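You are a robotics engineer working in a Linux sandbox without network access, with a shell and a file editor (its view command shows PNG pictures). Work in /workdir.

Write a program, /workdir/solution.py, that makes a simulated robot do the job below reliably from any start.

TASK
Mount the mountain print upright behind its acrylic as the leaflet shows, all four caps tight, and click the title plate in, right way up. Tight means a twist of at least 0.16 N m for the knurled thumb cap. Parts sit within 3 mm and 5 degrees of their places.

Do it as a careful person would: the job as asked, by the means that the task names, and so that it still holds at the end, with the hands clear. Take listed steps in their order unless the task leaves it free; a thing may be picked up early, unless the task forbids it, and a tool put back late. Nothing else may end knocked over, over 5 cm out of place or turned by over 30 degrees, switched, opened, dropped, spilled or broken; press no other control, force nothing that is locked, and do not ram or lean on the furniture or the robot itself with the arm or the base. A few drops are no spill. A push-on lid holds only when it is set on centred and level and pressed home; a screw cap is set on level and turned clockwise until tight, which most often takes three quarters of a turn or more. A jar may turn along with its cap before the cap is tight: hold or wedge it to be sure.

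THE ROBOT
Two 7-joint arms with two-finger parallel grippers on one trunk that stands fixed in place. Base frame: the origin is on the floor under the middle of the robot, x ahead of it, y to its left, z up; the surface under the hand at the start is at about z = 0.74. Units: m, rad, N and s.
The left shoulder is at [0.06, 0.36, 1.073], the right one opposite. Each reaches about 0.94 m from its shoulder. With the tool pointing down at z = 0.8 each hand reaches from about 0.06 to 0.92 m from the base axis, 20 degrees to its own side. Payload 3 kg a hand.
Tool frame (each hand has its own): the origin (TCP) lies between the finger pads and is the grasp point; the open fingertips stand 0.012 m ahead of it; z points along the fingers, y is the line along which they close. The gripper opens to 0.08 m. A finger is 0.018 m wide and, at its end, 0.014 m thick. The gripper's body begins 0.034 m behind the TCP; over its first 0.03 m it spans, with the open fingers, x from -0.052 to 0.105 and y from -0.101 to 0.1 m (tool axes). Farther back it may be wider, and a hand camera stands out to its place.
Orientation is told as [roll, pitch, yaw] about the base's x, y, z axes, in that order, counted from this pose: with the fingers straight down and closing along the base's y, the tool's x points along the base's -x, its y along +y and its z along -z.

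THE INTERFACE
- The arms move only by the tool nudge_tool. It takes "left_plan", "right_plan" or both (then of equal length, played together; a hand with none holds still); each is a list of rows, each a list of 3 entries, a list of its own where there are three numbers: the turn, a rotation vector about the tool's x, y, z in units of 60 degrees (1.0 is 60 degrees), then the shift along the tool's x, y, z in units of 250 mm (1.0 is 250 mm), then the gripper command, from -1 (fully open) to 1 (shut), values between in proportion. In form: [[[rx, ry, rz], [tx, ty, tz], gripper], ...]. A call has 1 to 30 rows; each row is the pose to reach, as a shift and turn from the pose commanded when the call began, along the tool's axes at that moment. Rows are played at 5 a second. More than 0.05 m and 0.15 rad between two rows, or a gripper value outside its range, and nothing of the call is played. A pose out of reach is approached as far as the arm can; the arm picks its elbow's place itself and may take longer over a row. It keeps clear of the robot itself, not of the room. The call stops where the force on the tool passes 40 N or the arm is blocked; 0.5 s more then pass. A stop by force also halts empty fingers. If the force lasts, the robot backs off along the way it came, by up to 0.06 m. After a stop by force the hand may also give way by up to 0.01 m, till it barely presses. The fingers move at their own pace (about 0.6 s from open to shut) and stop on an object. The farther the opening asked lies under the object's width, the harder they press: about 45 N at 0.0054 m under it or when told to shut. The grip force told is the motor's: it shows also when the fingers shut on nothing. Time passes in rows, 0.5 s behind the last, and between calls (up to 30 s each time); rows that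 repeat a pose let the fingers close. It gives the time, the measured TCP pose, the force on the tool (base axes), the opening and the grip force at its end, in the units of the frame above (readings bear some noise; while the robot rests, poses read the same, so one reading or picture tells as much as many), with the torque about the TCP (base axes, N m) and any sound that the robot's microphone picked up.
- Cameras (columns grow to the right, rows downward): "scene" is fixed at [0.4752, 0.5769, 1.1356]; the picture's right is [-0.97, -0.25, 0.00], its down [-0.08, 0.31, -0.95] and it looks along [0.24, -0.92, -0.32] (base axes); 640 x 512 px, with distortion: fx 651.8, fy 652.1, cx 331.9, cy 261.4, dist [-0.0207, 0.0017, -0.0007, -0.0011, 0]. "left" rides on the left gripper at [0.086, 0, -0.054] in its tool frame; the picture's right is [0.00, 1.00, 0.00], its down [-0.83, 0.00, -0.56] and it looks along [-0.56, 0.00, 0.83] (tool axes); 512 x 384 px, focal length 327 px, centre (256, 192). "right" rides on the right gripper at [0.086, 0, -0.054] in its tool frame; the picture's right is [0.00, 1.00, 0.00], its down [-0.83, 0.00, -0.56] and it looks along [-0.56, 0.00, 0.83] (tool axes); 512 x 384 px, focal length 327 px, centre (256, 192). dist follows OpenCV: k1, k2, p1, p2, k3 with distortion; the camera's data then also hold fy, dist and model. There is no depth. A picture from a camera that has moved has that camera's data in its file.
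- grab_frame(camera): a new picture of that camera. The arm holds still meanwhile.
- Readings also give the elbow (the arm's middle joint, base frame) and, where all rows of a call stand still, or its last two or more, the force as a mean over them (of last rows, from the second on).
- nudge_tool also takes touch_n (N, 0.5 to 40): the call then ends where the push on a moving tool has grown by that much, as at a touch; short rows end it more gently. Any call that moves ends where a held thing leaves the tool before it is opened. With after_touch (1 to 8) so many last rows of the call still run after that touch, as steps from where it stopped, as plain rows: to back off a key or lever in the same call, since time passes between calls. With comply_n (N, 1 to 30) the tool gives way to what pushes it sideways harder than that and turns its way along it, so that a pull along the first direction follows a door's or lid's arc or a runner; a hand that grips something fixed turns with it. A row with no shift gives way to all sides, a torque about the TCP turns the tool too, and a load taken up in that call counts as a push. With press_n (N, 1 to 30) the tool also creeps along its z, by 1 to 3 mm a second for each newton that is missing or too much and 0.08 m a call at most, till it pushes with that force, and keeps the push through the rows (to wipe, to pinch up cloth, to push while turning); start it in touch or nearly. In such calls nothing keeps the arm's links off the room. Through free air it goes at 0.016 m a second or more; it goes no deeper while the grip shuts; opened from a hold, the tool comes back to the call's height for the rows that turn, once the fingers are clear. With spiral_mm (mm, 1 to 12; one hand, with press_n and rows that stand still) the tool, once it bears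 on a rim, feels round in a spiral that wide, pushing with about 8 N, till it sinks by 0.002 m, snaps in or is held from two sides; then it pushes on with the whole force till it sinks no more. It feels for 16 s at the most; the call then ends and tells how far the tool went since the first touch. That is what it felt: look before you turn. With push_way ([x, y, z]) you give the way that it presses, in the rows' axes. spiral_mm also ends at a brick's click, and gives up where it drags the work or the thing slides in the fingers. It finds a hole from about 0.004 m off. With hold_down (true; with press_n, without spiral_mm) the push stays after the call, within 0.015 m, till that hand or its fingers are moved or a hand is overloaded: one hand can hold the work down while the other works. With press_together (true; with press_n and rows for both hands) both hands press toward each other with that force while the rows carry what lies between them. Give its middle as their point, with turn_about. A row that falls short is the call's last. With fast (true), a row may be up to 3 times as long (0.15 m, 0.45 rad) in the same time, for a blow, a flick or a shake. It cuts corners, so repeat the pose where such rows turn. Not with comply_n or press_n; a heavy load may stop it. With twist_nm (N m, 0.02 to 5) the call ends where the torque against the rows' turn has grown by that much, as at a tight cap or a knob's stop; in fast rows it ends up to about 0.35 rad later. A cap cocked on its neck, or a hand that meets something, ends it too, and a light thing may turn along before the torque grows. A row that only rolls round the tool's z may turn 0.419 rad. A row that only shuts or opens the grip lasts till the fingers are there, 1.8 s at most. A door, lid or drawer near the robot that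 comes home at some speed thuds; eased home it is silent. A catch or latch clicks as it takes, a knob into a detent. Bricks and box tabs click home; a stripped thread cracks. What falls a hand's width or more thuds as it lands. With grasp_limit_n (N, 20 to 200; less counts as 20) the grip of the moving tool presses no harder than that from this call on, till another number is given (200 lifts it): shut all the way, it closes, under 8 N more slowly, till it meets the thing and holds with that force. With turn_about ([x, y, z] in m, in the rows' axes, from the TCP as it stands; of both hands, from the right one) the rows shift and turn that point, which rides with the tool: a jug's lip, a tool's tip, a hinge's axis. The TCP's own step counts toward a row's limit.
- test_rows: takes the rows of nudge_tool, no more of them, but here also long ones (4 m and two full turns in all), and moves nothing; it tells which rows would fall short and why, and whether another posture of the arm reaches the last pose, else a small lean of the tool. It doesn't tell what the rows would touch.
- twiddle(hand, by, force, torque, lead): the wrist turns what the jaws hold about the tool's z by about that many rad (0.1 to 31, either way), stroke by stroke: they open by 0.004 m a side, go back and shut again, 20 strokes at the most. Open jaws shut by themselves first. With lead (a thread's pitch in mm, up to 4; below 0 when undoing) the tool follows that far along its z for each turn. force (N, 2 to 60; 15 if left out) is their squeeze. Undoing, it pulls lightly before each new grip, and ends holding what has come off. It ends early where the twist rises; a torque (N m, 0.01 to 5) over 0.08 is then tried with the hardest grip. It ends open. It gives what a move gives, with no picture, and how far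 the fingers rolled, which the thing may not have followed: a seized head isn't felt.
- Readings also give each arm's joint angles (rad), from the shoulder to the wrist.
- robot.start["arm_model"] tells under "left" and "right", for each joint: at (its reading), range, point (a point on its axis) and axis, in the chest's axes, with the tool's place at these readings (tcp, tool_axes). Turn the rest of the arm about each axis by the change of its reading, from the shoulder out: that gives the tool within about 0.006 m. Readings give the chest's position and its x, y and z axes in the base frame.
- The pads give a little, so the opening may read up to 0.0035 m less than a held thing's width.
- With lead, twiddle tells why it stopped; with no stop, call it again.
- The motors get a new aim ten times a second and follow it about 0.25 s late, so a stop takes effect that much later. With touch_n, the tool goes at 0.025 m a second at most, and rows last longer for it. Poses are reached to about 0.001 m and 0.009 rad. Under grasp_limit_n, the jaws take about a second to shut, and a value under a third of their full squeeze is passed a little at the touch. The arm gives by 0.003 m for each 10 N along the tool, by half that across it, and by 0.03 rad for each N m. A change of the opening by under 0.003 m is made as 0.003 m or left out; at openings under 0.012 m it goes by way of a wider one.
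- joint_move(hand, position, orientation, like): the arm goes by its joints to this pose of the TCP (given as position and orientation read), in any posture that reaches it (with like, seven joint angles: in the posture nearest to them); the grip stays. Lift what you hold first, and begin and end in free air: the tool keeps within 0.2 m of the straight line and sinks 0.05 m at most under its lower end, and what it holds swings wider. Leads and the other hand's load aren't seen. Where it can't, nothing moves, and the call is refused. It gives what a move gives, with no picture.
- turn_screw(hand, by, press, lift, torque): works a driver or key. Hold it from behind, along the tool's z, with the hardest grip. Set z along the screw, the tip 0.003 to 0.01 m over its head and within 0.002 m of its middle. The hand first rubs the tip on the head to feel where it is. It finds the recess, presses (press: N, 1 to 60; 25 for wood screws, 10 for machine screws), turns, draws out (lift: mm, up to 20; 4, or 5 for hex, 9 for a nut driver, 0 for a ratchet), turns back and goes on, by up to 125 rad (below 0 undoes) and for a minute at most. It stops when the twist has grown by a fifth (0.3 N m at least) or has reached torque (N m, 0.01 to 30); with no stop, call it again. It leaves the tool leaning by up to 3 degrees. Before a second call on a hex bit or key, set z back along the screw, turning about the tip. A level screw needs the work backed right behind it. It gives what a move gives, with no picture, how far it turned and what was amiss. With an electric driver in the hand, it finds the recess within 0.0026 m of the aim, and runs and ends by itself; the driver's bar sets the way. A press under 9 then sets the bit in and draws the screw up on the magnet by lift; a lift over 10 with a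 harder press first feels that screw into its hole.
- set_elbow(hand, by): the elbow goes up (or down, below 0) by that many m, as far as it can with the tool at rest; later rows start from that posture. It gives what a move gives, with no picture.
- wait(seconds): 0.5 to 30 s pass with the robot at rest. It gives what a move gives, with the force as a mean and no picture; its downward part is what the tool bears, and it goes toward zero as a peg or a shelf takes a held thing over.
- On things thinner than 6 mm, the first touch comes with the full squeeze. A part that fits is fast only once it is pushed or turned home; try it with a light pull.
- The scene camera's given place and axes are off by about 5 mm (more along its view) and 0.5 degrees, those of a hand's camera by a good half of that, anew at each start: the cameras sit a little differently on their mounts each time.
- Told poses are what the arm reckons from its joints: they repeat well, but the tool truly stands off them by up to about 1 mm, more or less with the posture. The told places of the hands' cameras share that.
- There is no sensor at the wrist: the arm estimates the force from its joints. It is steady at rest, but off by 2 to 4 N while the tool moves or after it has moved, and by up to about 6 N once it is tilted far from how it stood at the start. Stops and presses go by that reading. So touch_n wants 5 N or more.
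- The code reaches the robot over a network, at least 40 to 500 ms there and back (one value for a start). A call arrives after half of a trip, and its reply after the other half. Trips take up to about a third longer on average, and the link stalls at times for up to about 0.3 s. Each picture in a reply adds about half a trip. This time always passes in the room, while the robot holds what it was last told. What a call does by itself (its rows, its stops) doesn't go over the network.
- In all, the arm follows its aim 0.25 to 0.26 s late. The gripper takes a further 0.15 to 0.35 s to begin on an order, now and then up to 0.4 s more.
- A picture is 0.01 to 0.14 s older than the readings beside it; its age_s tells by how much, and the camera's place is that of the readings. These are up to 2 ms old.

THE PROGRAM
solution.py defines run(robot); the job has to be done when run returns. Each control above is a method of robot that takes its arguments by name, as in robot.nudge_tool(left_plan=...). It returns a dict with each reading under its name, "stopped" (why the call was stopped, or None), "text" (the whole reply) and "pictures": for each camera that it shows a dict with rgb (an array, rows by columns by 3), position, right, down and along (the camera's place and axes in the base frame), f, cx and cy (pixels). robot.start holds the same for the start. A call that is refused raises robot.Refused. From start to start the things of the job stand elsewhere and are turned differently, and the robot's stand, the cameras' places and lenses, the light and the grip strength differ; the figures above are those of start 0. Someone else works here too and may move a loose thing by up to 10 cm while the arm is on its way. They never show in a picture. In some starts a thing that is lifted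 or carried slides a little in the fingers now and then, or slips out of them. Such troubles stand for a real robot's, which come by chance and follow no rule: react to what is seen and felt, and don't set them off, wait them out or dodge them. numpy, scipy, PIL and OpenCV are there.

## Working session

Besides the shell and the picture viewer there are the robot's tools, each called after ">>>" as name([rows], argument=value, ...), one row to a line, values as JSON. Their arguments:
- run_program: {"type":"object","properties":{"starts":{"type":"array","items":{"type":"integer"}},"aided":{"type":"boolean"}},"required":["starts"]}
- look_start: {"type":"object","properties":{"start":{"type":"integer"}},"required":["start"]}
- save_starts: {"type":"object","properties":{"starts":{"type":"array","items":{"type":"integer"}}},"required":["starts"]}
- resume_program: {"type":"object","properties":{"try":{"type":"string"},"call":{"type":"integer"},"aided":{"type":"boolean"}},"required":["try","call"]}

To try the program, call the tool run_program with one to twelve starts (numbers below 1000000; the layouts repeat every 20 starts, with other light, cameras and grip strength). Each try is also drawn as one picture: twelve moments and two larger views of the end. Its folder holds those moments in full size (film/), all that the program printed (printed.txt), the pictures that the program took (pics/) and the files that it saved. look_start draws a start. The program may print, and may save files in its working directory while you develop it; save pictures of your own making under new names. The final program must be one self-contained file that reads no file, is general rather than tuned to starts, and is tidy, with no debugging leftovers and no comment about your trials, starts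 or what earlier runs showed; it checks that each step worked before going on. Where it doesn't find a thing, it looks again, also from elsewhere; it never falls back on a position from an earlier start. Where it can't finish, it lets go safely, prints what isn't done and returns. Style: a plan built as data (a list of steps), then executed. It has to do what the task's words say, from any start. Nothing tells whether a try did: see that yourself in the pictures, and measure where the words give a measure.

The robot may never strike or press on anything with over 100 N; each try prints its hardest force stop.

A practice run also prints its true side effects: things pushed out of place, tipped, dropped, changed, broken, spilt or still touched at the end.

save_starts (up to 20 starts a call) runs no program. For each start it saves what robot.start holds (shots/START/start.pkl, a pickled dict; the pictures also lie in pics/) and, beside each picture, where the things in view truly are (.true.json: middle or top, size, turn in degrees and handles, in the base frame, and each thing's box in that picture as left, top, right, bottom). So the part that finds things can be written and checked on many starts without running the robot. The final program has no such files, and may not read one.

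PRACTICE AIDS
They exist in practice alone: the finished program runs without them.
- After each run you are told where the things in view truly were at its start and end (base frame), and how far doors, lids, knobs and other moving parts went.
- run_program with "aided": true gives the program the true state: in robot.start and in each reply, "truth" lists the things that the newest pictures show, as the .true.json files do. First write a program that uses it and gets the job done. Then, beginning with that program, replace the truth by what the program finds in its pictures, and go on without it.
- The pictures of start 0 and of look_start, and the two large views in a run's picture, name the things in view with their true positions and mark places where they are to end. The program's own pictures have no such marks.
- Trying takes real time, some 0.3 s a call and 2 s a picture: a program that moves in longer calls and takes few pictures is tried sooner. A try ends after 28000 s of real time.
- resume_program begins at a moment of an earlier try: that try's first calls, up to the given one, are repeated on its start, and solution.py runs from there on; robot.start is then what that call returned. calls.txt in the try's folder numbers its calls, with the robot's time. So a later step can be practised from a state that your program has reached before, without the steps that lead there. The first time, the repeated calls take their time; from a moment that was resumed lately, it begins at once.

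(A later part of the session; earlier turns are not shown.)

```bash
cd /workdir; cat src/a_geometry.py src/b_camera.py src/c_arm.py
```

```text
"""Assemble the stand-off frame: barrels, print, acrylic, caps, title plate."""
import math

import cv2
import numpy as np
from scipy.spatial.transform import Rotation

# ---------------------------------------------------------------------------
# Sizes of the kit (m). The panel's frame has its origin in the middle of the
# top face, x toward the top of the picture and y to the picture's left.
# ---------------------------------------------------------------------------
PANEL_HALF = (0.110, 0.115)
PANEL_THICK = 0.018
STUDS = ((0.080, 0.080), (0.080, -0.080), (-0.040, 0.080), (-0.040, -0.080))
STUD_RADIUS, STUD_HEIGHT = 0.003, 0.034
TITLE_HOLES = ((-0.085, 0.025), (-0.085, -0.025))
TITLE_HOLE_RADIUS = 0.0025
MAT, TABLE = -PANEL_THICK, -PANEL_THICK - 0.009
BOARD_MIDDLE, BOARD_HALF = (-0.020, 0.0), (0.165, 0.430)
SHEET_HALF, SHEET_THICK = (0.075, 0.095), 0.003
SHEET_HOLE_RADIUS = 0.0038
SHEET_SEAT = (0.020, 0.0)
RESTS, REST_HALF, REST_TOP = (0.030, 0.290), 0.040, MAT + 0.025
BARREL_RADIUS, BARREL_HEIGHT, BORE_RADIUS = 0.009, 0.020, 0.0033
CAP_RADIUS, CAP_HEIGHT = 0.0125, 0.013
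TITLE_HALF, TITLE_THICK, TITLE_PINS = (0.011, 0.036), 0.008, 0.008
TITLE_SEAT = (-0.085, 0.0)
LABEL_HALF = (0.008, 0.033)
STACK_TOP = BARREL_HEIGHT + 2 * SHEET_THICK
SHEETS = ("print", "acrylic")

UP = np.array([0.0, 0.0, 1.0])
FINGERS_DOWN = np.diag([-1.0, 1.0, -1.0])
FINGER_TIP = 0.012
FULL_OPENING = 0.080
rad = math.radians


class Trouble(Exception):
    """A step cannot be finished."""


class Mishap(Trouble):
    """A part has slipped or is not where it was seen; the step can be begun again."""


class NoRoom(Trouble):
    """The hand cannot get at a place."""


def unit(vector):
    vector = np.asarray(vector, float)
    return vector / np.linalg.norm(vector)


def turn(vector):
    """Rotation matrix of a rotation vector."""
    return cv2.Rodrigues(np.asarray(vector, float))[0]


def turn_vector(matrix):
    return Rotation.from_matrix(matrix).as_rotvec()


def about_x(degrees):
    return turn([rad(degrees), 0, 0])


def about_y(degrees):
    return turn([0, rad(degrees), 0])


def about_z(degrees):
    return turn([0, 0, rad(degrees)])


def pose(position=(0, 0, 0), axes=np.eye(3)):
    """4 x 4 transform from a position and a rotation matrix."""
    frame = np.eye(4)
    frame[:3, :3], frame[:3, 3] = axes, position
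    return frame


def inverse(frame):
    return pose(-frame[:3, :3].T @ frame[:3, 3], frame[:3, :3].T)


def apply(frame, points):
    return np.asarray(points, float) @ frame[:3, :3].T + frame[:3, 3]


def shifted(frame, shift):
    return pose(frame[:3, 3] + shift, frame[:3, :3])


def varied(frame, change):
    """The frame moved by change[:3] and turned by change[3:], both along its own axes."""
    return frame @ pose(change[:3], turn(change[3:]))


def distance(one, other):
    return float(np.linalg.norm(one[:3, 3] - other[:3, 3]))


def angle_between(one, other):
    """Degrees between two directions."""
    return math.degrees(math.acos(np.clip(unit(one) @ unit(other), -1, 1)))


def heading(frame):
    """Degrees by which the frame's x axis is turned about the vertical."""
    return math.degrees(math.atan2(frame[1, 0], frame[0, 0]))


def wrapped(degrees):
    return (degrees + 180) % 360 - 180


def swing(start, end):
    """The smallest rotation that takes one direction to another."""
    axis = np.cross(start, end)
    if np.linalg.norm(axis) < 1e-9:
        return np.eye(3)
    return turn(unit(axis) * rad(angle_between(start, end)))


# ---------------------------------------------------------------------------
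# Pictures, and fitting the outlines of known shapes to them
# ---------------------------------------------------------------------------
CAMERA_IN_TOOL = pose([0.086, 0, -0.054],
                      np.array([[0, 1, 0], [-0.8269, 0, -0.5624], [-0.5624, 0, 0.8269]]).T)
LIGHT = (0.33, 0.34, 0.33)
WOOD = (1.0, -1.0, 0.0)
NOT_WOOD = (-0.7, 0.0, 0.7)
GOLD = (0.5, 0.5, -0.3)
ANY_COLOUR = (0.0, 0.0, 0.0)


class Mount:
    """How a hand camera truly sits, relative to where it is said to sit."""

    def __init__(self):
        self.error = np.eye(4)


class View:
    """One picture of a hand camera."""

    def __init__(self, picture, mount, opening):
        axes = np.array([picture["right"], picture["down"], picture["along"]], float).T
        self.told = pose(picture["position"], Rotation.from_matrix(axes).as_matrix())
        self.mount = mount
        self.focal = picture["f"]
        self.centre = np.array([picture["cx"], picture["cy"]]) - 0.5
        self.rgb = np.asarray(picture["rgb"], np.float32)[:, :, :3]
        self.smooth = cv2.GaussianBlur(self.rgb, (0, 0), 0.7)
        self.free = self._free_of_fingers(opening)

    @property
    def camera(self):
        return self.told @ self.mount.error

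    @property
    def tool(self):
        return self.told @ inverse(CAMERA_IN_TOOL)

    def _free_of_fingers(self, opening):
        free = np.zeros(self.rgb.shape[:2], np.uint8)
        free[2:-2, 2:-2] = 1
        to_camera = inverse(CAMERA_IN_TOOL @ self.mount.error)
        sections = ((0.0125, 0, 0.0145), (-0.007, 0, 0.0185), (-0.034, -0.001, 0.028))
        for side in (-1, 1):
            for pair in (sections[:2], sections[1:]):
                corners = [(x, side * (opening / 2 + y), z) for z, *ys in pair for y in ys for x in (-0.0095, 0.0095)]
                hull = cv2.convexHull(np.rint(self.pixels(apply(to_camera, corners))).astype(np.int32))
                cv2.fillConvexPoly(free, hull, 0)
                cv2.polylines(free, [hull], True, 0, 7)
        return free

    def pixels(self, in_camera):
        depth = np.maximum(in_camera[..., 2:], 1e-3)
        return in_camera[..., :2] / depth * self.focal + self.centre

    def project(self, points):
        return self.pixels(apply(inverse(self.camera), points))

    def on_plane(self, pixel, point, normal=UP):
        """Where the ray through a pixel meets a plane."""
        ray = self.camera[:3, :3] @ np.append((np.asarray(pixel) - self.centre) / self.focal, 1.0)
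        eye = self.camera[:3, 3]
        return eye + ray * ((point - eye) @ normal) / (ray @ normal)

    def sample(self, pixels, image=None, method=cv2.INTER_LINEAR):
        """Values of the picture at an array of pixel places with two leading axes."""
        places = np.clip(pixels, -1e4, 1e4).astype(np.float32)
        return cv2.remap(self.smooth if image is None else image, places[..., 0], places[..., 1], method)

    def shows(self, pixels):
        """Which pixel places are in the picture and not behind a finger."""
        column, row = np.rint(np.clip(pixels, -1, 1e4)).astype(int).reshape(-1, 2).T
        height, width = self.free.shape
        seen = self.free[np.clip(row, 0, height - 1), np.clip(column, 0, width - 1)] > 0
        return seen.reshape(pixels.shape[:-1])

    def flatten(self, frame, xs, ys, image=None):
        """The picture laid onto a grid in the frame's x-y plane, and which cells it shows."""
        grid = np.stack(np.broadcast_arrays(xs[:, None], ys[None, :], 0.0), -1)
        pixels = self.project(apply(frame, grid))
        return self.sample(pixels, image), self.shows(pixels)


def edge_points(points, outward, colour, along):
    """Rows of an outline: point, outward direction, edge direction, colour mix that is higher inside."""
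    points = np.asarray(points, float)
    return np.hstack([points] + [np.broadcast_to(np.asarray(v, float), points.shape) for v in (outward, along, colour)])


def segment(start, end, outward, colour, count):
    start, end = np.asarray(start, float), np.asarray(end, float)
    return edge_points(np.linspace(start, end, count), outward, colour, unit(end - start))


def ring(middle, radius, colour, count):
    """A level circle."""
    angles = np.linspace(0, 2 * math.pi, count, endpoint=False)
    outward = np.c_[np.cos(angles), np.sin(angles), np.zeros(count)]
    return edge_points(np.asarray(middle) + radius * outward, outward, colour, np.cross(UP, outward))


def rectangle(half, height, colour, spacing, trim=0.0):
    """The four sides of a level rectangle, without the last `trim` at the corners."""
    sides = []
    for axis in (0, 1):
        for sign in (-1, 1):
            outward, along = np.eye(3)[axis] * sign, np.eye(3)[1 - axis]
            middle, reach = outward * half[axis] + UP * height, half[1 - axis] - trim
            count = int(2 * reach / spacing) + 2
            sides.append(segment(middle - along * reach, middle + along * reach, outward, colour, count))
    return np.vstack(sides)


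def flanks(middle, radius, low, high, eye, colour, count):
    """The two straight silhouette lines of an upright cylinder."""
    toward = np.append(eye[:2] - middle, 0.0)
    across = np.cross(UP, unit(toward))
    lean = min(radius / np.linalg.norm(toward), 0.99)
    lines = []
    for sign in (-1, 1):
        outward = sign * across * math.sqrt(1 - lean ** 2) + unit(toward) * lean
        foot = np.append(middle, 0.0) + outward * radius
        lines.append(segment(foot + UP * low, foot + UP * high, outward, colour, count))
    return np.vstack(lines)


def facing(outline, eye):
    """How squarely the wall under each outline point faces the eye (below 0: turned away)."""
    sight = eye - outline[:, :3]
    return np.sum(sight * outline[:, 3:6], axis=1) / np.linalg.norm(sight, axis=1)


def behind(points, eye, frame, half):
    """Which points are hidden from the eye by a flat rectangle in the frame's x-y plane."""
    points, eye = apply(inverse(frame), points), apply(inverse(frame), eye)
    crosses = points[:, 2] * eye[2] < 0
    share = points[:, 2:] / np.where(crosses, points[:, 2] - eye[2], 1.0)[:, None]
    return crosses & np.all(np.abs(points + (eye - points) * share)[:, :2] < half, axis=1)


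def edge_normals(view, to_camera, outline):
    """Pixel places of outline points, and the outward normals there."""
    pixels = view.pixels(apply(to_camera, outline[:, :3]))
    along = view.pixels(apply(to_camera, outline[:, :3] + 1e-4 * outline[:, 6:9])) - pixels
    outward = view.pixels(apply(to_camera, outline[:, :3] + 1e-4 * outline[:, 3:6])) - pixels
    normals = np.c_[-along[:, 1], along[:, 0]] / (np.linalg.norm(along, axis=1, keepdims=True) + 1e-12)
    return pixels, normals * np.where(np.sum(normals * outward, axis=1) < 0, -1, 1)[:, None]


def edge_steps(view, pixels, normals, colours, offsets):
    """Strength of the expected colour step at several offsets along each normal."""
    places = pixels[:, None] + normals[:, None] * offsets[None, :, None]
    half_step = 0.5 * normals[:, None]
    step = view.sample(places - half_step, method=cv2.INTER_CUBIC) - view.sample(places + half_step, method=cv2.INTER_CUBIC)
    signed = np.einsum("nkc,nc->nk", step, colours)
    unsigned = np.linalg.norm(step, axis=2) / math.sqrt(3)
    return np.where(np.any(colours != 0, axis=1)[:, None], signed, unsigned) * view.shows(places)


class Match:
    """Edges found in one view near an outline that is laid into it."""

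    def __init__(self, view, to_camera, outline, reach, least=2.0):
        self.view = view
        pixels, normals = edge_normals(view, to_camera, outline)
        seen = view.shows(pixels) & (apply(to_camera, outline[:, :3])[:, 2] > 0.02)
        self.expected = int(seen.sum())
        self.points, self.normals, self.found = np.zeros((0, 3)), np.zeros((0, 2)), np.zeros((0, 2))
        self.weights = np.zeros(0)
        if not self.expected:
            return
        outline, pixels, normals = outline[seen], pixels[seen], normals[seen]
        offsets = np.arange(-reach - 0.5, reach + 0.51, 0.5)
        steps = edge_steps(view, pixels, normals, outline[:, 9:], offsets)
        before, here, after = steps[:, :-2], steps[:, 1:-1], steps[:, 2:]
        peaks = np.where((here >= before) & (here > after) & (here > least), here, 0.0)
        best = np.argmax(np.sqrt(peaks) * np.exp(-0.5 * (offsets[1:-1] / reach) ** 2), axis=1)
        pick = np.arange(len(best)), best
        bend = np.minimum(before[pick] - 2 * here[pick] + after[pick], -1e-6)
        offset = offsets[1:-1][best] + 0.25 * (before[pick] - after[pick]) / bend
        good = peaks[pick] > 0
        self.points, self.normals = outline[good, :3], normals[good]
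        self.found = (pixels + normals * offset[:, None])[good]
        self.weights = np.minimum(1.0, peaks[pick][good] / (4 * least))

    def misses(self, to_camera):
        """Pixels by which the outline is off the found edges."""
        return np.sum((self.view.pixels(apply(to_camera, self.points)) - self.found) * self.normals, axis=1)


def solve(views, placed, spread, outline_of, reaches, least=2.0):
    """Adjust parameters, each with a prior spread, until an outline lies on the edges of all views.

    placed(parameters, index) gives the shape's frame in that view's camera frame.
    Returns the parameters and, per view, the share of the outline that lies on an edge.
    """
    spread = np.asarray(spread, float)
    values, free = np.zeros(len(spread)), np.flatnonzero(spread)

    def misses(trial):
        return np.concatenate([match.misses(placed(trial, i)) for i, match in enumerate(matches)])

    for reach in reaches:
        frames = [placed(values, i) for i in range(len(views))]
        matches = [Match(view, frame, outline_of(inverse(frame)[:3, 3]), reach, least) for view, frame in zip(views, frames)]
        trust = np.concatenate([match.weights for match in matches])
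        error = misses(values)
        slope = np.array([(misses(values + 1e-6 * np.eye(len(values))[k]) - error) / 1e-6 for k in free]).T
        slope = slope.reshape(len(error), len(free))
        change = np.zeros(len(free))
        for scale in (reach, reach / 2, reach / 4, reach / 5, reach / 5):
            weight = trust / (1 + ((error + slope @ change) / scale) ** 2) ** 2 / 0.5 ** 2
            normal = slope.T @ (slope * weight[:, None]) + np.diag(spread[free] ** -2.0)
            change = -np.linalg.solve(normal, slope.T @ (weight * error) + values[free] / spread[free] ** 2)
        values[free] += change
    shares = [np.sum(match.weights * (np.abs(match.misses(placed(values, i))) < 0.8)) / max(match.expected, 8)
              for i, match in enumerate(matches)]
    return values, shares


def fit(views, frame, spread, outline_of, reaches=(6, 3, 2, 2), least=2.0):
    """Refine a shape's frame; spread tells how far it may shift and turn along its own axes."""
    to_cameras = [inverse(view.camera) for view in views]
    change, shares = solve(views, lambda values, i: to_cameras[i] @ varied(frame, values), spread, outline_of, reaches, least)
    return varied(frame, change), float(np.mean(shares))


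# ---------------------------------------------------------------------------
# The arms
# ---------------------------------------------------------------------------
SHOULDER = np.array([0.06, 0.36, 1.073])
WRIST_BACK, WRIST_ASIDE, WRIST_REACH = 0.207, 0.088, 0.719
WRIST_MIDDLE, WRIST_ROOM = 45, 150
ARM_RADIUS, ELBOW_ROOM = 0.075, 0.08
SHUT = 0.0


def hand_axes(yaw, lean=0.0):
    """Fingers down, turned by yaw, then leant about the closing line (above 0: the camera rises)."""
    return about_z(yaw) @ about_y(lean) @ FINGERS_DOWN


def camera_pose(eye, target):
    """The tool pose that puts the hand camera at eye, looking at target with a level horizon."""
    along = unit(np.asarray(target) - eye)
    right = unit(np.cross(UP, along))
    return pose(eye, np.c_[right, np.cross(along, right), along]) @ inverse(CAMERA_IN_TOOL)


def looking_at(target, axes, span):
    """The tool pose with these axes whose camera has the target in mid-picture, span away."""
    return pose(target - axes @ apply(CAMERA_IN_TOOL, [0, 0, span]), axes)


class Linkage:
    """An arm's joints, for choosing among the postures that reach a pose."""

    def __init__(self, model, chest):
        self.rest, self.limits = np.array(model["at"]), np.array(model["range"])
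        self.points = np.array(model["point"]) + chest
        self.axes = np.array([unit(axis) for axis in model["axis"]])
        self.tool = pose(np.array(model["tcp"]) + chest, np.array(model["tool_axes"]).T)

    def forward(self, joints):
        """The tool's pose, and a point on each joint's axis with its direction."""
        frame, points, axes = np.eye(4), [], []
        for point, axis, angle in zip(self.points, self.axes, joints - self.rest):
            points.append(apply(frame, point))
            axes.append(frame[:3, :3] @ axis)
            turned = turn(axis * angle)
            frame = frame @ pose(point - turned @ point, turned)
        return frame @ self.tool, np.array(points), np.array(axes)

    def slopes(self, joints):
        tool, points, axes = self.forward(joints)
        return tool, np.vstack([np.cross(axes, tool[:3, 3] - points).T, 0.3 * axes.T])

    def toward(self, joints, target):
        """The nearby joint angles that reach a pose, or come closest to it."""
        for _ in range(4):
            tool, slopes = self.slopes(joints)
            error = np.r_[(target - tool)[:3, 3], 0.3 * turn_vector(target[:3, :3] @ tool[:3, :3].T)]
            joints = joints + slopes.T @ np.linalg.solve(slopes @ slopes.T + 2e-4 * np.eye(6), error)
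        return joints

    def swings(self, joints, target):
        """Postures for the same pose, with the elbow swung to either side."""
        postures = [joints]
        for side in (-1, 1):
            here, way = joints, side * np.linalg.svd(self.slopes(joints)[1])[2][-1]
            for _ in range(20):
                idle = np.linalg.svd(self.slopes(here)[1])[2][-1]
                way = idle * np.sign(idle @ way)
                here = self.toward(here + 0.12 * way, target)
                postures.append(here)
        return postures

    def spare(self, joints):
        """The least angle that is left before a joint's limit."""
        return float(np.min(np.minimum(joints - self.limits[:, 0], self.limits[:, 1] - joints)))

    def elbow_room(self, joints, corner):
        """The gap between the arm and a rack that stands behind and to the right of a corner."""
        _, points, axes = self.forward(joints)
        spine = np.vstack([np.linspace(points[1], points[2], 8), points[3] + np.outer((-0.06, 0, 0.06), axes[3])])
        return float(np.linalg.norm(np.maximum(spine[:, :2] - corner[:2], 0), axis=1).min()) - ARM_RADIUS


class Arm:
    """One arm with its gripper and hand camera."""

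    def __init__(self, robot, side):
        self.robot, self.side = robot, side
        self.mirror = 1 if side == "right" else -1
        self.shoulder = SHOULDER * [1, -self.mirror, 1]
        self.mount = Mount()
        self.linkage = Linkage(robot.start["arm_model"][side], np.array(robot.start["chest position"]))
        self.read(robot.start)
        self.asked = min(self.opening, FULL_OPENING)

    def read(self, reply):
        def reading(name):
            return np.array(reply[f"{self.side}_{name}"], float)

        axes = Rotation.from_euler("xyz", reading("orientation")).as_matrix() @ FINGERS_DOWN
        self.tool = self.aim = pose(reading("position"), axes)
        self.opening = float(reading("gripper_width"))
        self.force, self.moment = reading("force"), reading("moment")
        self.joints = reading("joint angles")
        self.text = reply["text"]
        if "left the tool" in (reply["stopped"] or ""):
            raise Mishap("a part slipped out of the fingers")
        return reply["stopped"]

    def bearing(self, point):
        """Degrees at which a point lies, seen from the shoulder."""
        x, y = (point - self.shoulder)[:2]
        return math.degrees(math.atan2(y, x))

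    def stretch(self, tool):
        """How far the wrist has to be from the shoulder for this pose."""
        flange = tool[:3, 3] - WRIST_BACK * tool[:3, 2] - self.shoulder
        along = flange @ tool[:3, 2]
        return math.hypot(np.linalg.norm(flange - along * tool[:3, 2]) - WRIST_ASIDE, along)

    def winding(self, tool):
        """The hand's lean as a rotation vector, and its yaw counted from the middle of the wrist's range."""
        lean = swing(-UP, tool[:3, 2])
        yaw = heading(lean.T @ tool[:3, :3] @ FINGERS_DOWN)
        return turn_vector(lean), wrapped(yaw - self.bearing(tool[:3, 3]) - self.mirror * WRIST_MIDDLE)

    def within_range(self, tool):
        return self.stretch(tool) < WRIST_REACH and abs(self.winding(tool)[1]) < WRIST_ROOM

    def line(self, start, end, step=0.03, twist=0.11):
        """Poses along a straight line; the hand turns the way round that the wrist has room for."""
        ends = []
        for tool in (start, end):
            lean, wound = self.winding(tool)
            ends.append(np.r_[tool[:3, 3], lean, rad(wound + self.bearing(tool[:3, 3]) + self.mirror * WRIST_MIDDLE)])
        change = ends[1] - ends[0]
        if np.linalg.norm(turn_vector(start[:3, :3].T @ end[:3, :3])) < 0.3:
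            change[6] = rad(wrapped(math.degrees(change[6])))
        count = max(1, math.ceil(np.linalg.norm(change[:3]) / step), math.ceil(np.linalg.norm(change[3:]) / twist))
        states = [ends[0] + change * k / count for k in range(1, count + 1)]
        return [pose(s[:3], turn(s[3:6]) @ turn(UP * s[6]) @ FINGERS_DOWN) for s in states]

    def route(self, waypoints, step=0.03, twist=0.11):
        """Poses from where the tool stands through all waypoints."""
        return [tool for start, end in zip([self.tool] + waypoints, waypoints) for tool in self.line(start, end, step, twist)]

    def _plan(self, poses, openings=None):
        back = inverse(self.aim)
        grips = np.clip(1 - 2 * np.broadcast_to(self.asked if openings is None else openings, len(poses)) / FULL_OPENING, -1, 1)
        rows = [[(turn_vector((back @ tool)[:3, :3]) / rad(60)).tolist(), ((back @ tool)[:3, 3] / 0.25).tolist(), float(grip)]
                for tool, grip in zip(poses, grips)]
        return {f"{self.side}_plan": rows}

    def play(self, poses, opening=None, **options):
        """Run through poses, counted from the last aim, with one opening or one for each.

        Returns why the arm stopped, or None.
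        """
        openings = np.broadcast_to(self.asked if opening is None else opening, len(poses))
        self.asked = float(openings[-1])
        for first in range(0, len(poses), 30):
            part = poses[first:first + 30]
            stopped = self.read(self.robot.nudge_tool(**self._plan(part, openings[first:first + 30]), **options))
            if stopped:
                return stopped
            if "press_n" not in options and "comply_n" not in options:
                self.aim = part[-1]
        return None

    def move(self, *waypoints, opening=None, step=0.03, twist=0.11, **options):
        """Go from where the tool is measured to stand. Returns why the arm stopped, or None."""
        self.aim = self.tool
        poses = self.route(list(waypoints), step, twist)
        return self.play(poses + poses[-1:], opening, **options)

    def go(self, *waypoints, opening=None, step=0.03, twist=0.11):
        """Move through free air; after a stop, go on slowly toward the last waypoints."""
        waypoints = list(waypoints)
        for _ in range(3):
            start = self.tool
            stopped = self.move(*waypoints, opening=opening, step=step, twist=twist)
            if not stopped:
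                return
            detours = [distance(a, self.tool) + distance(self.tool, b) - distance(a, b)
                       for a, b in zip([start] + waypoints, waypoints)]
            waypoints, step, twist = waypoints[int(np.argmin(detours)):], step / 2, twist / 2
        raise Trouble(f"the {self.side} arm was stopped: {stopped}")

    def posture(self, target, corner):
        """Joint angles for a pose, with the elbow high but well clear of the rack at a corner."""
        linkage, joints = self.linkage, self.joints
        for tool in self.line(self.tool, target):
            joints = linkage.toward(joints, tool)

        def price(angles):
            return (30 * max(0.0, ELBOW_ROOM - linkage.elbow_room(angles, corner)) + 3 * max(0.0, 0.3 - linkage.spare(angles))
                    + 0.1 * angles[2] ** 2 - 3 * linkage.forward(angles)[1][3, 2])

        return min(linkage.swings(joints, target), key=price)

    def reaches(self, above, target, corner):
        """Whether the joints allow a pose, and the straight way from there to another."""
        joints = self.posture(above, corner)
        for tool in [above] + self.line(above, target):
            joints = self.linkage.toward(joints, tool)
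            if self.linkage.spare(joints) < 0.08 or distance(self.linkage.forward(joints)[0], tool) > 0.001:
                return False
        return self.linkage.elbow_room(joints, corner) > ELBOW_ROOM / 2

    def follows(self, waypoints, corner):
        """Whether the arm can go through waypoints as it stands, without swinging its elbow first."""
        joints, least = self.joints, min(ELBOW_ROOM / 2, self.linkage.elbow_room(self.joints, corner) - 0.005)
        for tool in self.route(waypoints):
            joints = self.linkage.toward(joints, tool)
            if self.linkage.spare(joints) < 0.05 or self.linkage.elbow_room(joints, corner) < least:
                return False
        return True

    def swing_to(self, target, corner):
        """Go to a pose in free air by the joints, into a posture that keeps the elbow clear."""
        orientation = Rotation.from_matrix(target[:3, :3] @ FINGERS_DOWN).as_euler("xyz")
        try:
            reply = self.robot.joint_move(hand=self.side, position=target[:3, 3].tolist(), orientation=orientation.tolist(),
                                          like=self.posture(target, corner).tolist())
        except self.robot.Refused as refusal:
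            debug('REFUSED', refusal)
            self.go(target)
            return
        stopped = self.read(reply)
        if stopped:
            raise Trouble(f"the {self.side} arm was stopped: {stopped}")

    def settle(self, target, tolerance=0.0003):
        """Take out the small error that a move leaves."""
        for _ in range(3):
            error = inverse(self.tool) @ target
            if np.linalg.norm(error[:3, 3]) < tolerance and np.linalg.norm(turn_vector(error[:3, :3])) < 10 * tolerance:
                return
            self.move(target)

    def grip(self, opening, **options):
        """Move only the fingers."""
        self.play([self.aim] * 3, opening, **options)

    def twiddle(self, angle, pitch):
        """Roll the held part about the tool's z, stroke by stroke, following a thread. Returns why that ended, or None."""
        stopped = self.read(self.robot.twiddle(hand=self.side, by=angle, force=15, lead=math.copysign(1000 * pitch, angle)))
        self.asked = self.opening
        return stopped

    def holds(self, width):
        return -0.0045 < self.opening - width < 0.002

    def look(self):
        picture = self.robot.grab_frame(camera=self.side)["pictures"][self.side]
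        return View(picture, self.mount, self.opening)
```

```bash
cd /workdir; cat src/d_shapes.py src/e_search.py src/f_bench.py
```

```text
# ---------------------------------------------------------------------------
# Outlines of the parts, each in its own frame and as seen from an eye
# ---------------------------------------------------------------------------
DARK = tuple(-share for share in LIGHT)


def wood_outline(eye):
    """The panel's edges that stand against the mat, and the title's holes."""
    top = rectangle(PANEL_HALF, 0, WOOD, 0.006, trim=0.03)
    return np.vstack([top[facing(top, eye) < -0.03]] + [ring((*hole, 0), TITLE_HOLE_RADIUS, DARK, 12) for hole in TITLE_HOLES])


def panel_outline(eye):
    studs = [flanks(np.array(stud), 0.95 * STUD_RADIUS, 0.005, 0.029, eye, NOT_WOOD, 6) for stud in STUDS]
    return np.vstack([wood_outline(eye)] + studs)


def covered_panel_outline(eye):
    """What the sheets leave to be seen of the panel."""
    outline = wood_outline(eye)
    cover = pose((*SHEET_SEAT, STACK_TOP))
    return outline[~behind(outline[:, :3], eye, cover, np.add(SHEET_HALF, 0.004))]


def tube_outline(eye, radius, length, bore, with_wall):
    """A cylinder about the z axis: the end that faces the eye, its bore, and the wall's silhouette."""
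    end = UP * math.copysign(length / 2, eye[2])
    face_on = (abs(eye[2]) - length / 2) / np.linalg.norm(eye)
    rim = ring(end, radius, ANY_COLOUR if with_wall else LIGHT, 24)
    parts = [rim if face_on > 0.15 else rim[facing(rim, eye) > 0]]
    if bore and face_on > 0.35:
        parts.append(ring(end, bore, DARK, 14))
    if with_wall and face_on < 0.95:
        far_rim = ring(-end, radius, ANY_COLOUR, 24)
        parts.append(far_rim[facing(far_rim, eye) > 0.1])
        parts.append(flanks(np.zeros(2), radius, -0.4 * length, 0.4 * length, eye, ANY_COLOUR, 6))
    return np.vstack(parts)


def barrel_top_outline(eye):
    return tube_outline(eye, BARREL_RADIUS, BARREL_HEIGHT, BORE_RADIUS, False)


def barrel_outline(eye):
    return tube_outline(eye, BARREL_RADIUS, BARREL_HEIGHT, BORE_RADIUS, True)


def cap_top_outline(eye):
    return tube_outline(eye, CAP_RADIUS, CAP_HEIGHT, 0, False)


def cap_outline(eye):
    return tube_outline(eye, CAP_RADIUS, CAP_HEIGHT, 0, True)


def sheet_outline(eye):
    """The edges of a sheet that stand against the background, and its holes."""
    top = rectangle(SHEET_HALF, 0, ANY_COLOUR, 0.008, trim=0.006)
    top[facing(top, eye) > 0, 2] = -SHEET_THICK
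    holes = [ring((x - SHEET_SEAT[0], y, -SHEET_THICK / 2), 0.9 * SHEET_HOLE_RADIUS, ANY_COLOUR, 8) for x, y in STUDS]
    return np.vstack([top] + holes)


def held_cap_outline(eye):
    return ring(UP * CAP_HEIGHT / 2, CAP_RADIUS, ANY_COLOUR, 32)


def label_outline(eye):
    return rectangle(LABEL_HALF, 0, GOLD, 0.002, trim=0.002)


def seated_barrel_outline(eye):
    return ring(UP * BARREL_HEIGHT / 2, BARREL_RADIUS, NOT_WOOD, 32)


def stud_outline(eye):
    """A bare stud against the panel; the frame lies at its foot."""
    foot = ring(np.zeros(3), STUD_RADIUS, NOT_WOOD, 24)
    tip = ring(UP * (STUD_HEIGHT - 0.0004), STUD_RADIUS - 0.0004, NOT_WOOD, 24)
    sides = flanks(np.zeros(2), STUD_RADIUS, 0.003, STUD_HEIGHT - 0.003, eye, NOT_WOOD, 10)
    return np.vstack([foot[facing(foot, eye) > 0.2], tip[facing(tip, eye) < -0.2], sides])


# ---------------------------------------------------------------------------
# Searching a picture for small parts
# ---------------------------------------------------------------------------
DIRECTIONS, TILE, BORDER = 16, 32, 96


def edge_maps(view):
    """How clearly an edge crosses each pixel, per direction: as a fall in brightness, and as any change."""
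    soft = cv2.GaussianBlur(view.rgb, (0, 0), 1.0)
    dx, dy = cv2.Sobel(soft, cv2.CV_32F, 1, 0) / 8, cv2.Sobel(soft, cv2.CV_32F, 0, 1) / 8
    total = np.sqrt(np.mean(dx ** 2 + dy ** 2, axis=2)) + 1e-3
    maps = np.zeros((2, DIRECTIONS) + total.shape, np.float32)
    for k in range(DIRECTIONS):
        angle = 2 * math.pi * k / DIRECTIONS
        slope = dx * math.cos(angle) + dy * math.sin(angle)
        for signed, strength in enumerate((np.sqrt(np.mean(slope ** 2, axis=2)), -slope.mean(axis=2))):
            clear = np.clip((strength - 0.8) / 2.4, 0, 1) * np.clip((strength / total - 0.75) / 0.2, 0, 1)
            maps[signed, k] = cv2.GaussianBlur(clear * view.free, (0, 0), 0.7)
    return np.pad(maps, ((0, 0), (0, 0), (BORDER, BORDER), (BORDER, BORDER)))


def template(view, frame, outline_of):
    """An outline's points, their pixel places, and which of the edge maps each of them belongs in."""
    to_camera = inverse(view.camera) @ frame
    outline = outline_of(inverse(to_camera)[:3, 3])
    pixels, normals = edge_normals(view, to_camera, outline)
    brightness = outline[:, 9:].sum(axis=1)
    angles = np.arctan2(normals[:, 1], normals[:, 0]) + math.pi * (brightness < 0)
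    bins = np.rint(angles / (2 * math.pi) * DIRECTIONS).astype(int) % DIRECTIONS
    return apply(frame, outline[:, :3]), pixels, (np.abs(brightness) > 0.5).astype(int), bins


def search(view, maps, place_of, outline_of, least):
    """Slide an upright part's outline over the picture. Gives (score, pixel of its middle) of good places.

    place_of(pixel) tells where the part's middle would be if it showed there, or None.
    """
    scores = np.zeros(view.free.shape, np.float32)
    for row in range(0, scores.shape[0] - TILE + 1, TILE):
        for column in range(0, scores.shape[1] - TILE + 1, TILE):
            middle = np.array([column, row]) + TILE // 2
            point = place_of(middle)
            if point is None or not 0.07 < apply(inverse(view.camera), point)[2] < 0.42:
                continue
            _, pixels, kinds, bins = template(view, pose(point), outline_of)
            corners = np.clip(np.rint(pixels - middle), -BORDER, BORDER).astype(int) + [column + BORDER, row + BORDER]
            windows = [maps[kind, k, y:y + TILE, x:x + TILE] for kind, k, (x, y) in zip(kinds, bins, corners)]
            scores[row:row + TILE, column:column + TILE] = np.mean(windows, axis=0)
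    rows, columns = np.nonzero((scores > least) & (scores == cv2.dilate(scores, np.ones((21, 21), np.uint8))))
    return [(float(scores[r, c]), np.array([c, r], float)) for r, c in zip(rows, columns)]


def sweep(views, frame, outline_of, reach, step, yaws):
    """The best of a grid of shifts and turns of a flat shape in its own plane, and its score."""
    steps = np.arange(-reach, reach + step / 2, step)
    shifts = np.stack(np.meshgrid(steps, steps, [0.0]), -1).reshape(-1, 3) @ frame[:3, :3].T
    turned = [frame @ pose(axes=about_z(yaw)) for yaw in yaws]
    scores = np.zeros((len(turned), len(shifts)))
    for view in views:
        maps = edge_maps(view)
        for row, candidate in zip(scores, turned):
            points, _, kinds, bins = template(view, candidate, outline_of)
            pixels = np.rint(view.project(points[None] + shifts[:, None])) + BORDER
            x, y = np.clip(pixels, 0, np.array(maps.shape[:1:-1]) - 1).astype(int).transpose(2, 0, 1)
            row += maps[kinds, bins, y, x].mean(axis=1) / len(views)
    yaw, shift = np.unravel_index(scores.argmax(), scores.shape)
    return shifted(turned[yaw], shifts[shift]), float(scores.max())


def glints(view, level):
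    """Bright colourless streaks as long as a lying barrel. Gives (pixel, direction) of each."""
    cell = 0.001
    steps = np.arange(-0.25, 0.25, cell)
    middle = pose(view.on_plane(view.centre, level))
    flat, shown = view.flatten(middle, steps, steps)
    plain = 1.5 * flat.min(axis=2) - 0.5 * flat.max(axis=2)
    raised = cv2.morphologyEx(plain, cv2.MORPH_TOPHAT, cv2.getStructuringElement(cv2.MORPH_ELLIPSE, (29, 29)))
    raised *= cv2.erode(shown.astype(np.uint8), np.ones((3, 3), np.uint8))
    strong = (raised > 22) & (raised > 0.4 * cv2.dilate(raised, np.ones((15, 15), np.uint8)))
    count, labels, stats, _ = cv2.connectedComponentsWithStats(cv2.dilate(strong.astype(np.uint8), np.ones((3, 3), np.uint8)))
    slopes = np.stack(np.gradient(plain), -1)
    found = []
    for label in np.flatnonzero((stats[:, cv2.CC_STAT_AREA] > 60) & (stats[:, cv2.CC_STAT_AREA] < 600)):
        cells = np.argwhere((labels == label) & strong)
        inner = np.linalg.norm(cells - cells.mean(axis=0), axis=1) < 7
        inside, colour = slopes[tuple(cells[inner].T)], flat[tuple(cells.T)].sum(axis=0)
        if len(inside) < 12 or colour.min() < 0.75 * colour.max():
            continue
        spread, directions = np.linalg.eigh(inside.T @ inside)
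        along, across = (cells @ directions).T * cell
        length = np.percentile(along, 98) - np.percentile(along, 2)
        if spread[0] < 0.25 * spread[1] and 0.015 < length < 0.025 and np.ptp(across) < 0.02:
            centre = directions @ [(along.max() + along.min()) / 2, across.mean()] + steps[0]
            found.append((view.project(apply(middle, np.append(centre, 0))), np.append(directions[:, 0], 0)))
    return found


def blobs(view, level, is_wanted, cell, span):
    """Patches of a colour on a level plane. Gives (frame with x along the short side, sizes, filled share)."""
    steps = np.arange(-span, span, cell)
    middle = pose(view.on_plane(view.centre, level))
    flat, shown = view.flatten(middle, steps, steps)
    hue, saturation, value = cv2.cvtColor(flat / 255, cv2.COLOR_RGB2HSV).transpose(2, 0, 1)
    mask = cv2.morphologyEx((is_wanted(hue, saturation, value) & shown).astype(np.uint8), cv2.MORPH_OPEN, np.ones((3, 3), np.uint8))
    found = []
    for contour in cv2.findContours(mask, cv2.RETR_EXTERNAL, cv2.CHAIN_APPROX_NONE)[0]:
        centre, sizes, yaw = cv2.minAreaRect(np.ascontiguousarray(contour[:, 0, ::-1]))
        frame = middle @ pose(np.append(np.array(centre) * cell + steps[0], 0), about_z(yaw + 90 * (sizes[0] > sizes[1])))
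        found.append((frame, np.sort(sizes) * cell, cv2.contourArea(contour) / max(sizes[0] * sizes[1], 1)))
    return found


# ---------------------------------------------------------------------------
# What is known about the bench, and how much room a hand has on it
# ---------------------------------------------------------------------------
class Block:
    """An obstacle with a rounded outline that reaches down from the top face in which its frame lies."""

    def __init__(self, frame, half=(0.0, 0.0), radius=0.0):
        self.back, self.half, self.radius = inverse(frame), np.array(half), radius

    def beside(self, points):
        """Distance from the outline, seen from above (below 0: inside)."""
        over = np.abs(apply(self.back, points)[..., :2]) - self.half
        return np.linalg.norm(np.maximum(over, 0), axis=-1) + np.minimum(over.max(axis=-1), 0) - self.radius

    def gaps(self, points):
        beside, above = self.beside(points), points @ self.back[2, :3] + self.back[2, 3]
        return np.where((beside > 0) & (above > 0), np.hypot(beside, above), np.maximum(beside, above))


class Part:
    """A part of the kit. Barrels and caps have their frame in the middle, flat parts in the top face."""

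    SIZES = {"barrel": (BARREL_RADIUS, BARREL_HEIGHT), "cap": (CAP_RADIUS, CAP_HEIGHT)}

    def __init__(self, kind, frame):
        self.kind, self.frame = kind, frame

    @property
    def point(self):
        return self.frame[:3, 3]

    @property
    def upright(self):
        return self.frame[2, 2] > 0.7

    def block(self):
        if self.kind not in self.SIZES:
            return Block(self.frame, TITLE_HALF if self.kind == "title" else SHEET_HALF)
        radius, length = self.SIZES[self.kind]
        if self.upright:
            return Block(pose(self.point + UP * length / 2), radius=radius)
        axis = self.frame[:3, 2]
        return Block(pose(self.point + UP * radius, np.c_[axis, np.cross(UP, axis), UP]), (length / 2, radius))


def box_points(xs, ys, zs, spacing):
    """Points on the faces of a box."""
    axes = [np.linspace(low, high, math.ceil(abs(high - low) / spacing) + 1) for low, high in (xs, ys, zs)]
    grid = np.stack(np.meshgrid(*axes, indexing="ij"), -1)
    face = np.ones(grid.shape[:3], bool)
    face[1:-1, 1:-1, 1:-1] = False
    return grid[face]


def hand_points(opening):
    """Points on the hand in the tool's frame, each with the extra room that it wants."""
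    fingers = [box_points((-0.009, 0.009), (side * opening / 2, side * (opening / 2 + thick)), zs, 0.005)
               for side in (-1, 1) for thick, zs in ((0.015, (0.004, 0.012)), (0.019, (-0.010, 0.0)), (0.027, (-0.034, -0.014)))]
    body = [box_points((-0.020, 0.020), (-0.101, 0.101), (-0.046, -0.034), 0.008),
            box_points((-0.032, 0.032), (-0.101, 0.101), (-0.100, -0.056), 0.012),
            box_points((-0.052, -0.032), (-0.030, 0.030), (-0.090, -0.045), 0.010),
            box_points((0.072, 0.112), (-0.018, 0.018), (-0.086, -0.045), 0.008),
            box_points((-0.055, 0.055), (-0.055, 0.055), (-0.260, -0.130), 0.030)]
    fingers, body = np.vstack(fingers), np.vstack(body)
    return np.vstack([fingers, body]), np.r_[np.zeros(len(fingers)), np.full(len(body), 0.003)]


class Bench:
    """The work board with its panel, and the parts that have been seen on it."""

    def __init__(self, panel, wood_hue):
        self.panel, self.wood_hue = panel, wood_hue
        self.loose, self.mounted = [], []

    def frame(self, x, y, z=0.0):
        return self.panel @ pose((x, y, z))

    def point(self, x, y, z=0.0):
        return apply(self.panel, (x, y, z))

    @property
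    def plinth(self):
        return Block(self.panel, PANEL_HALF)

    @property
    def board(self):
        return Block(self.frame(*BOARD_MIDDLE, MAT), BOARD_HALF)

    def floors(self):
        """The surfaces that things can stand on, from the top one down."""
        return [self.plinth, self.board, Block(self.frame(0, 0, TABLE), (2.0, 2.0))]

    def sheets(self):
        return [part for part in self.loose + self.mounted if part.kind in SHEETS]

    def jig(self):
        """Studs, corner brackets, title holder, pegs, sheet rests, and a keep-out slope toward the leaflet."""
        signs = (-1, 1)
        blocks = [Block(self.frame(*stud, STUD_HEIGHT), radius=STUD_RADIUS) for stud in STUDS]
        blocks += [Block(self.frame(0.108 * i, 0.1085 * j, MAT + 0.011), (0.016, 0.016)) for i in signs for j in signs]
        blocks += [Block(self.frame(-0.155, 0, MAT + 0.010), TITLE_HALF)]
        blocks += [Block(self.frame(-0.130, y, MAT + 0.008), radius=0.0025) for y in (0.20, 0.26, 0.32, 0.38)]
        blocks += [Block(self.frame(RESTS[0], RESTS[1] * i + 0.04 * j, REST_TOP), (REST_HALF, 0.005)) for i in signs for j in signs]
        blocks += [Block(self.frame(0.465 + 0.02 * k, 0, TABLE + 0.035 * (k + 1)), (0.3, 0.6)) for k in range(8)]
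        return blocks

    def obstacles(self, but=None):
        return self.jig() + [part.block() for part in self.loose + self.mounted if part is not but]

    def floor_under(self, point):
        return next(-floor.back[2, 3] for floor in self.floors() if floor.beside(point) < 0.001 or floor.half[0] > 1)

    def clearance(self, tool, opening, but=None):
        """The least gap between the hand at this pose and everything else."""
        points, extra = hand_points(opening)
        points = apply(tool, points)
        low = points[:, 2] < self.panel[2, 3] + STUD_HEIGHT + 0.02
        low |= apply(inverse(self.panel), points)[:, 0] > BOARD_MIDDLE[0] + BOARD_HALF[0]
        if not low.any():
            return 0.02
        points, extra = points[low], extra[low]
        floors = min(np.min(floor.gaps(points) - extra) for floor in self.floors())
        return min([floors + 0.002] + [np.min(block.gaps(points) - extra) for block in self.obstacles(but)])

    def hidden(self, point, eye, but=None, margin=0.0):
        """Whether something stands between the eye and a point."""
        ray = point + np.linspace(0, 0.09, 31)[:, None] * unit(eye - point)
        return any(block.gaps(ray).min() < margin for block in self.obstacles(but) + [self.plinth])

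    def near(self, point, reach):
        return [part for part in self.loose if np.linalg.norm((part.point - point)[:2]) < reach]

    def nearest(self, kind, point, reach=np.inf):
        parts = [part for part in self.near(point, reach) if part.kind == kind]
        return min(parts, key=lambda part: np.linalg.norm(part.point - point), default=None)
```

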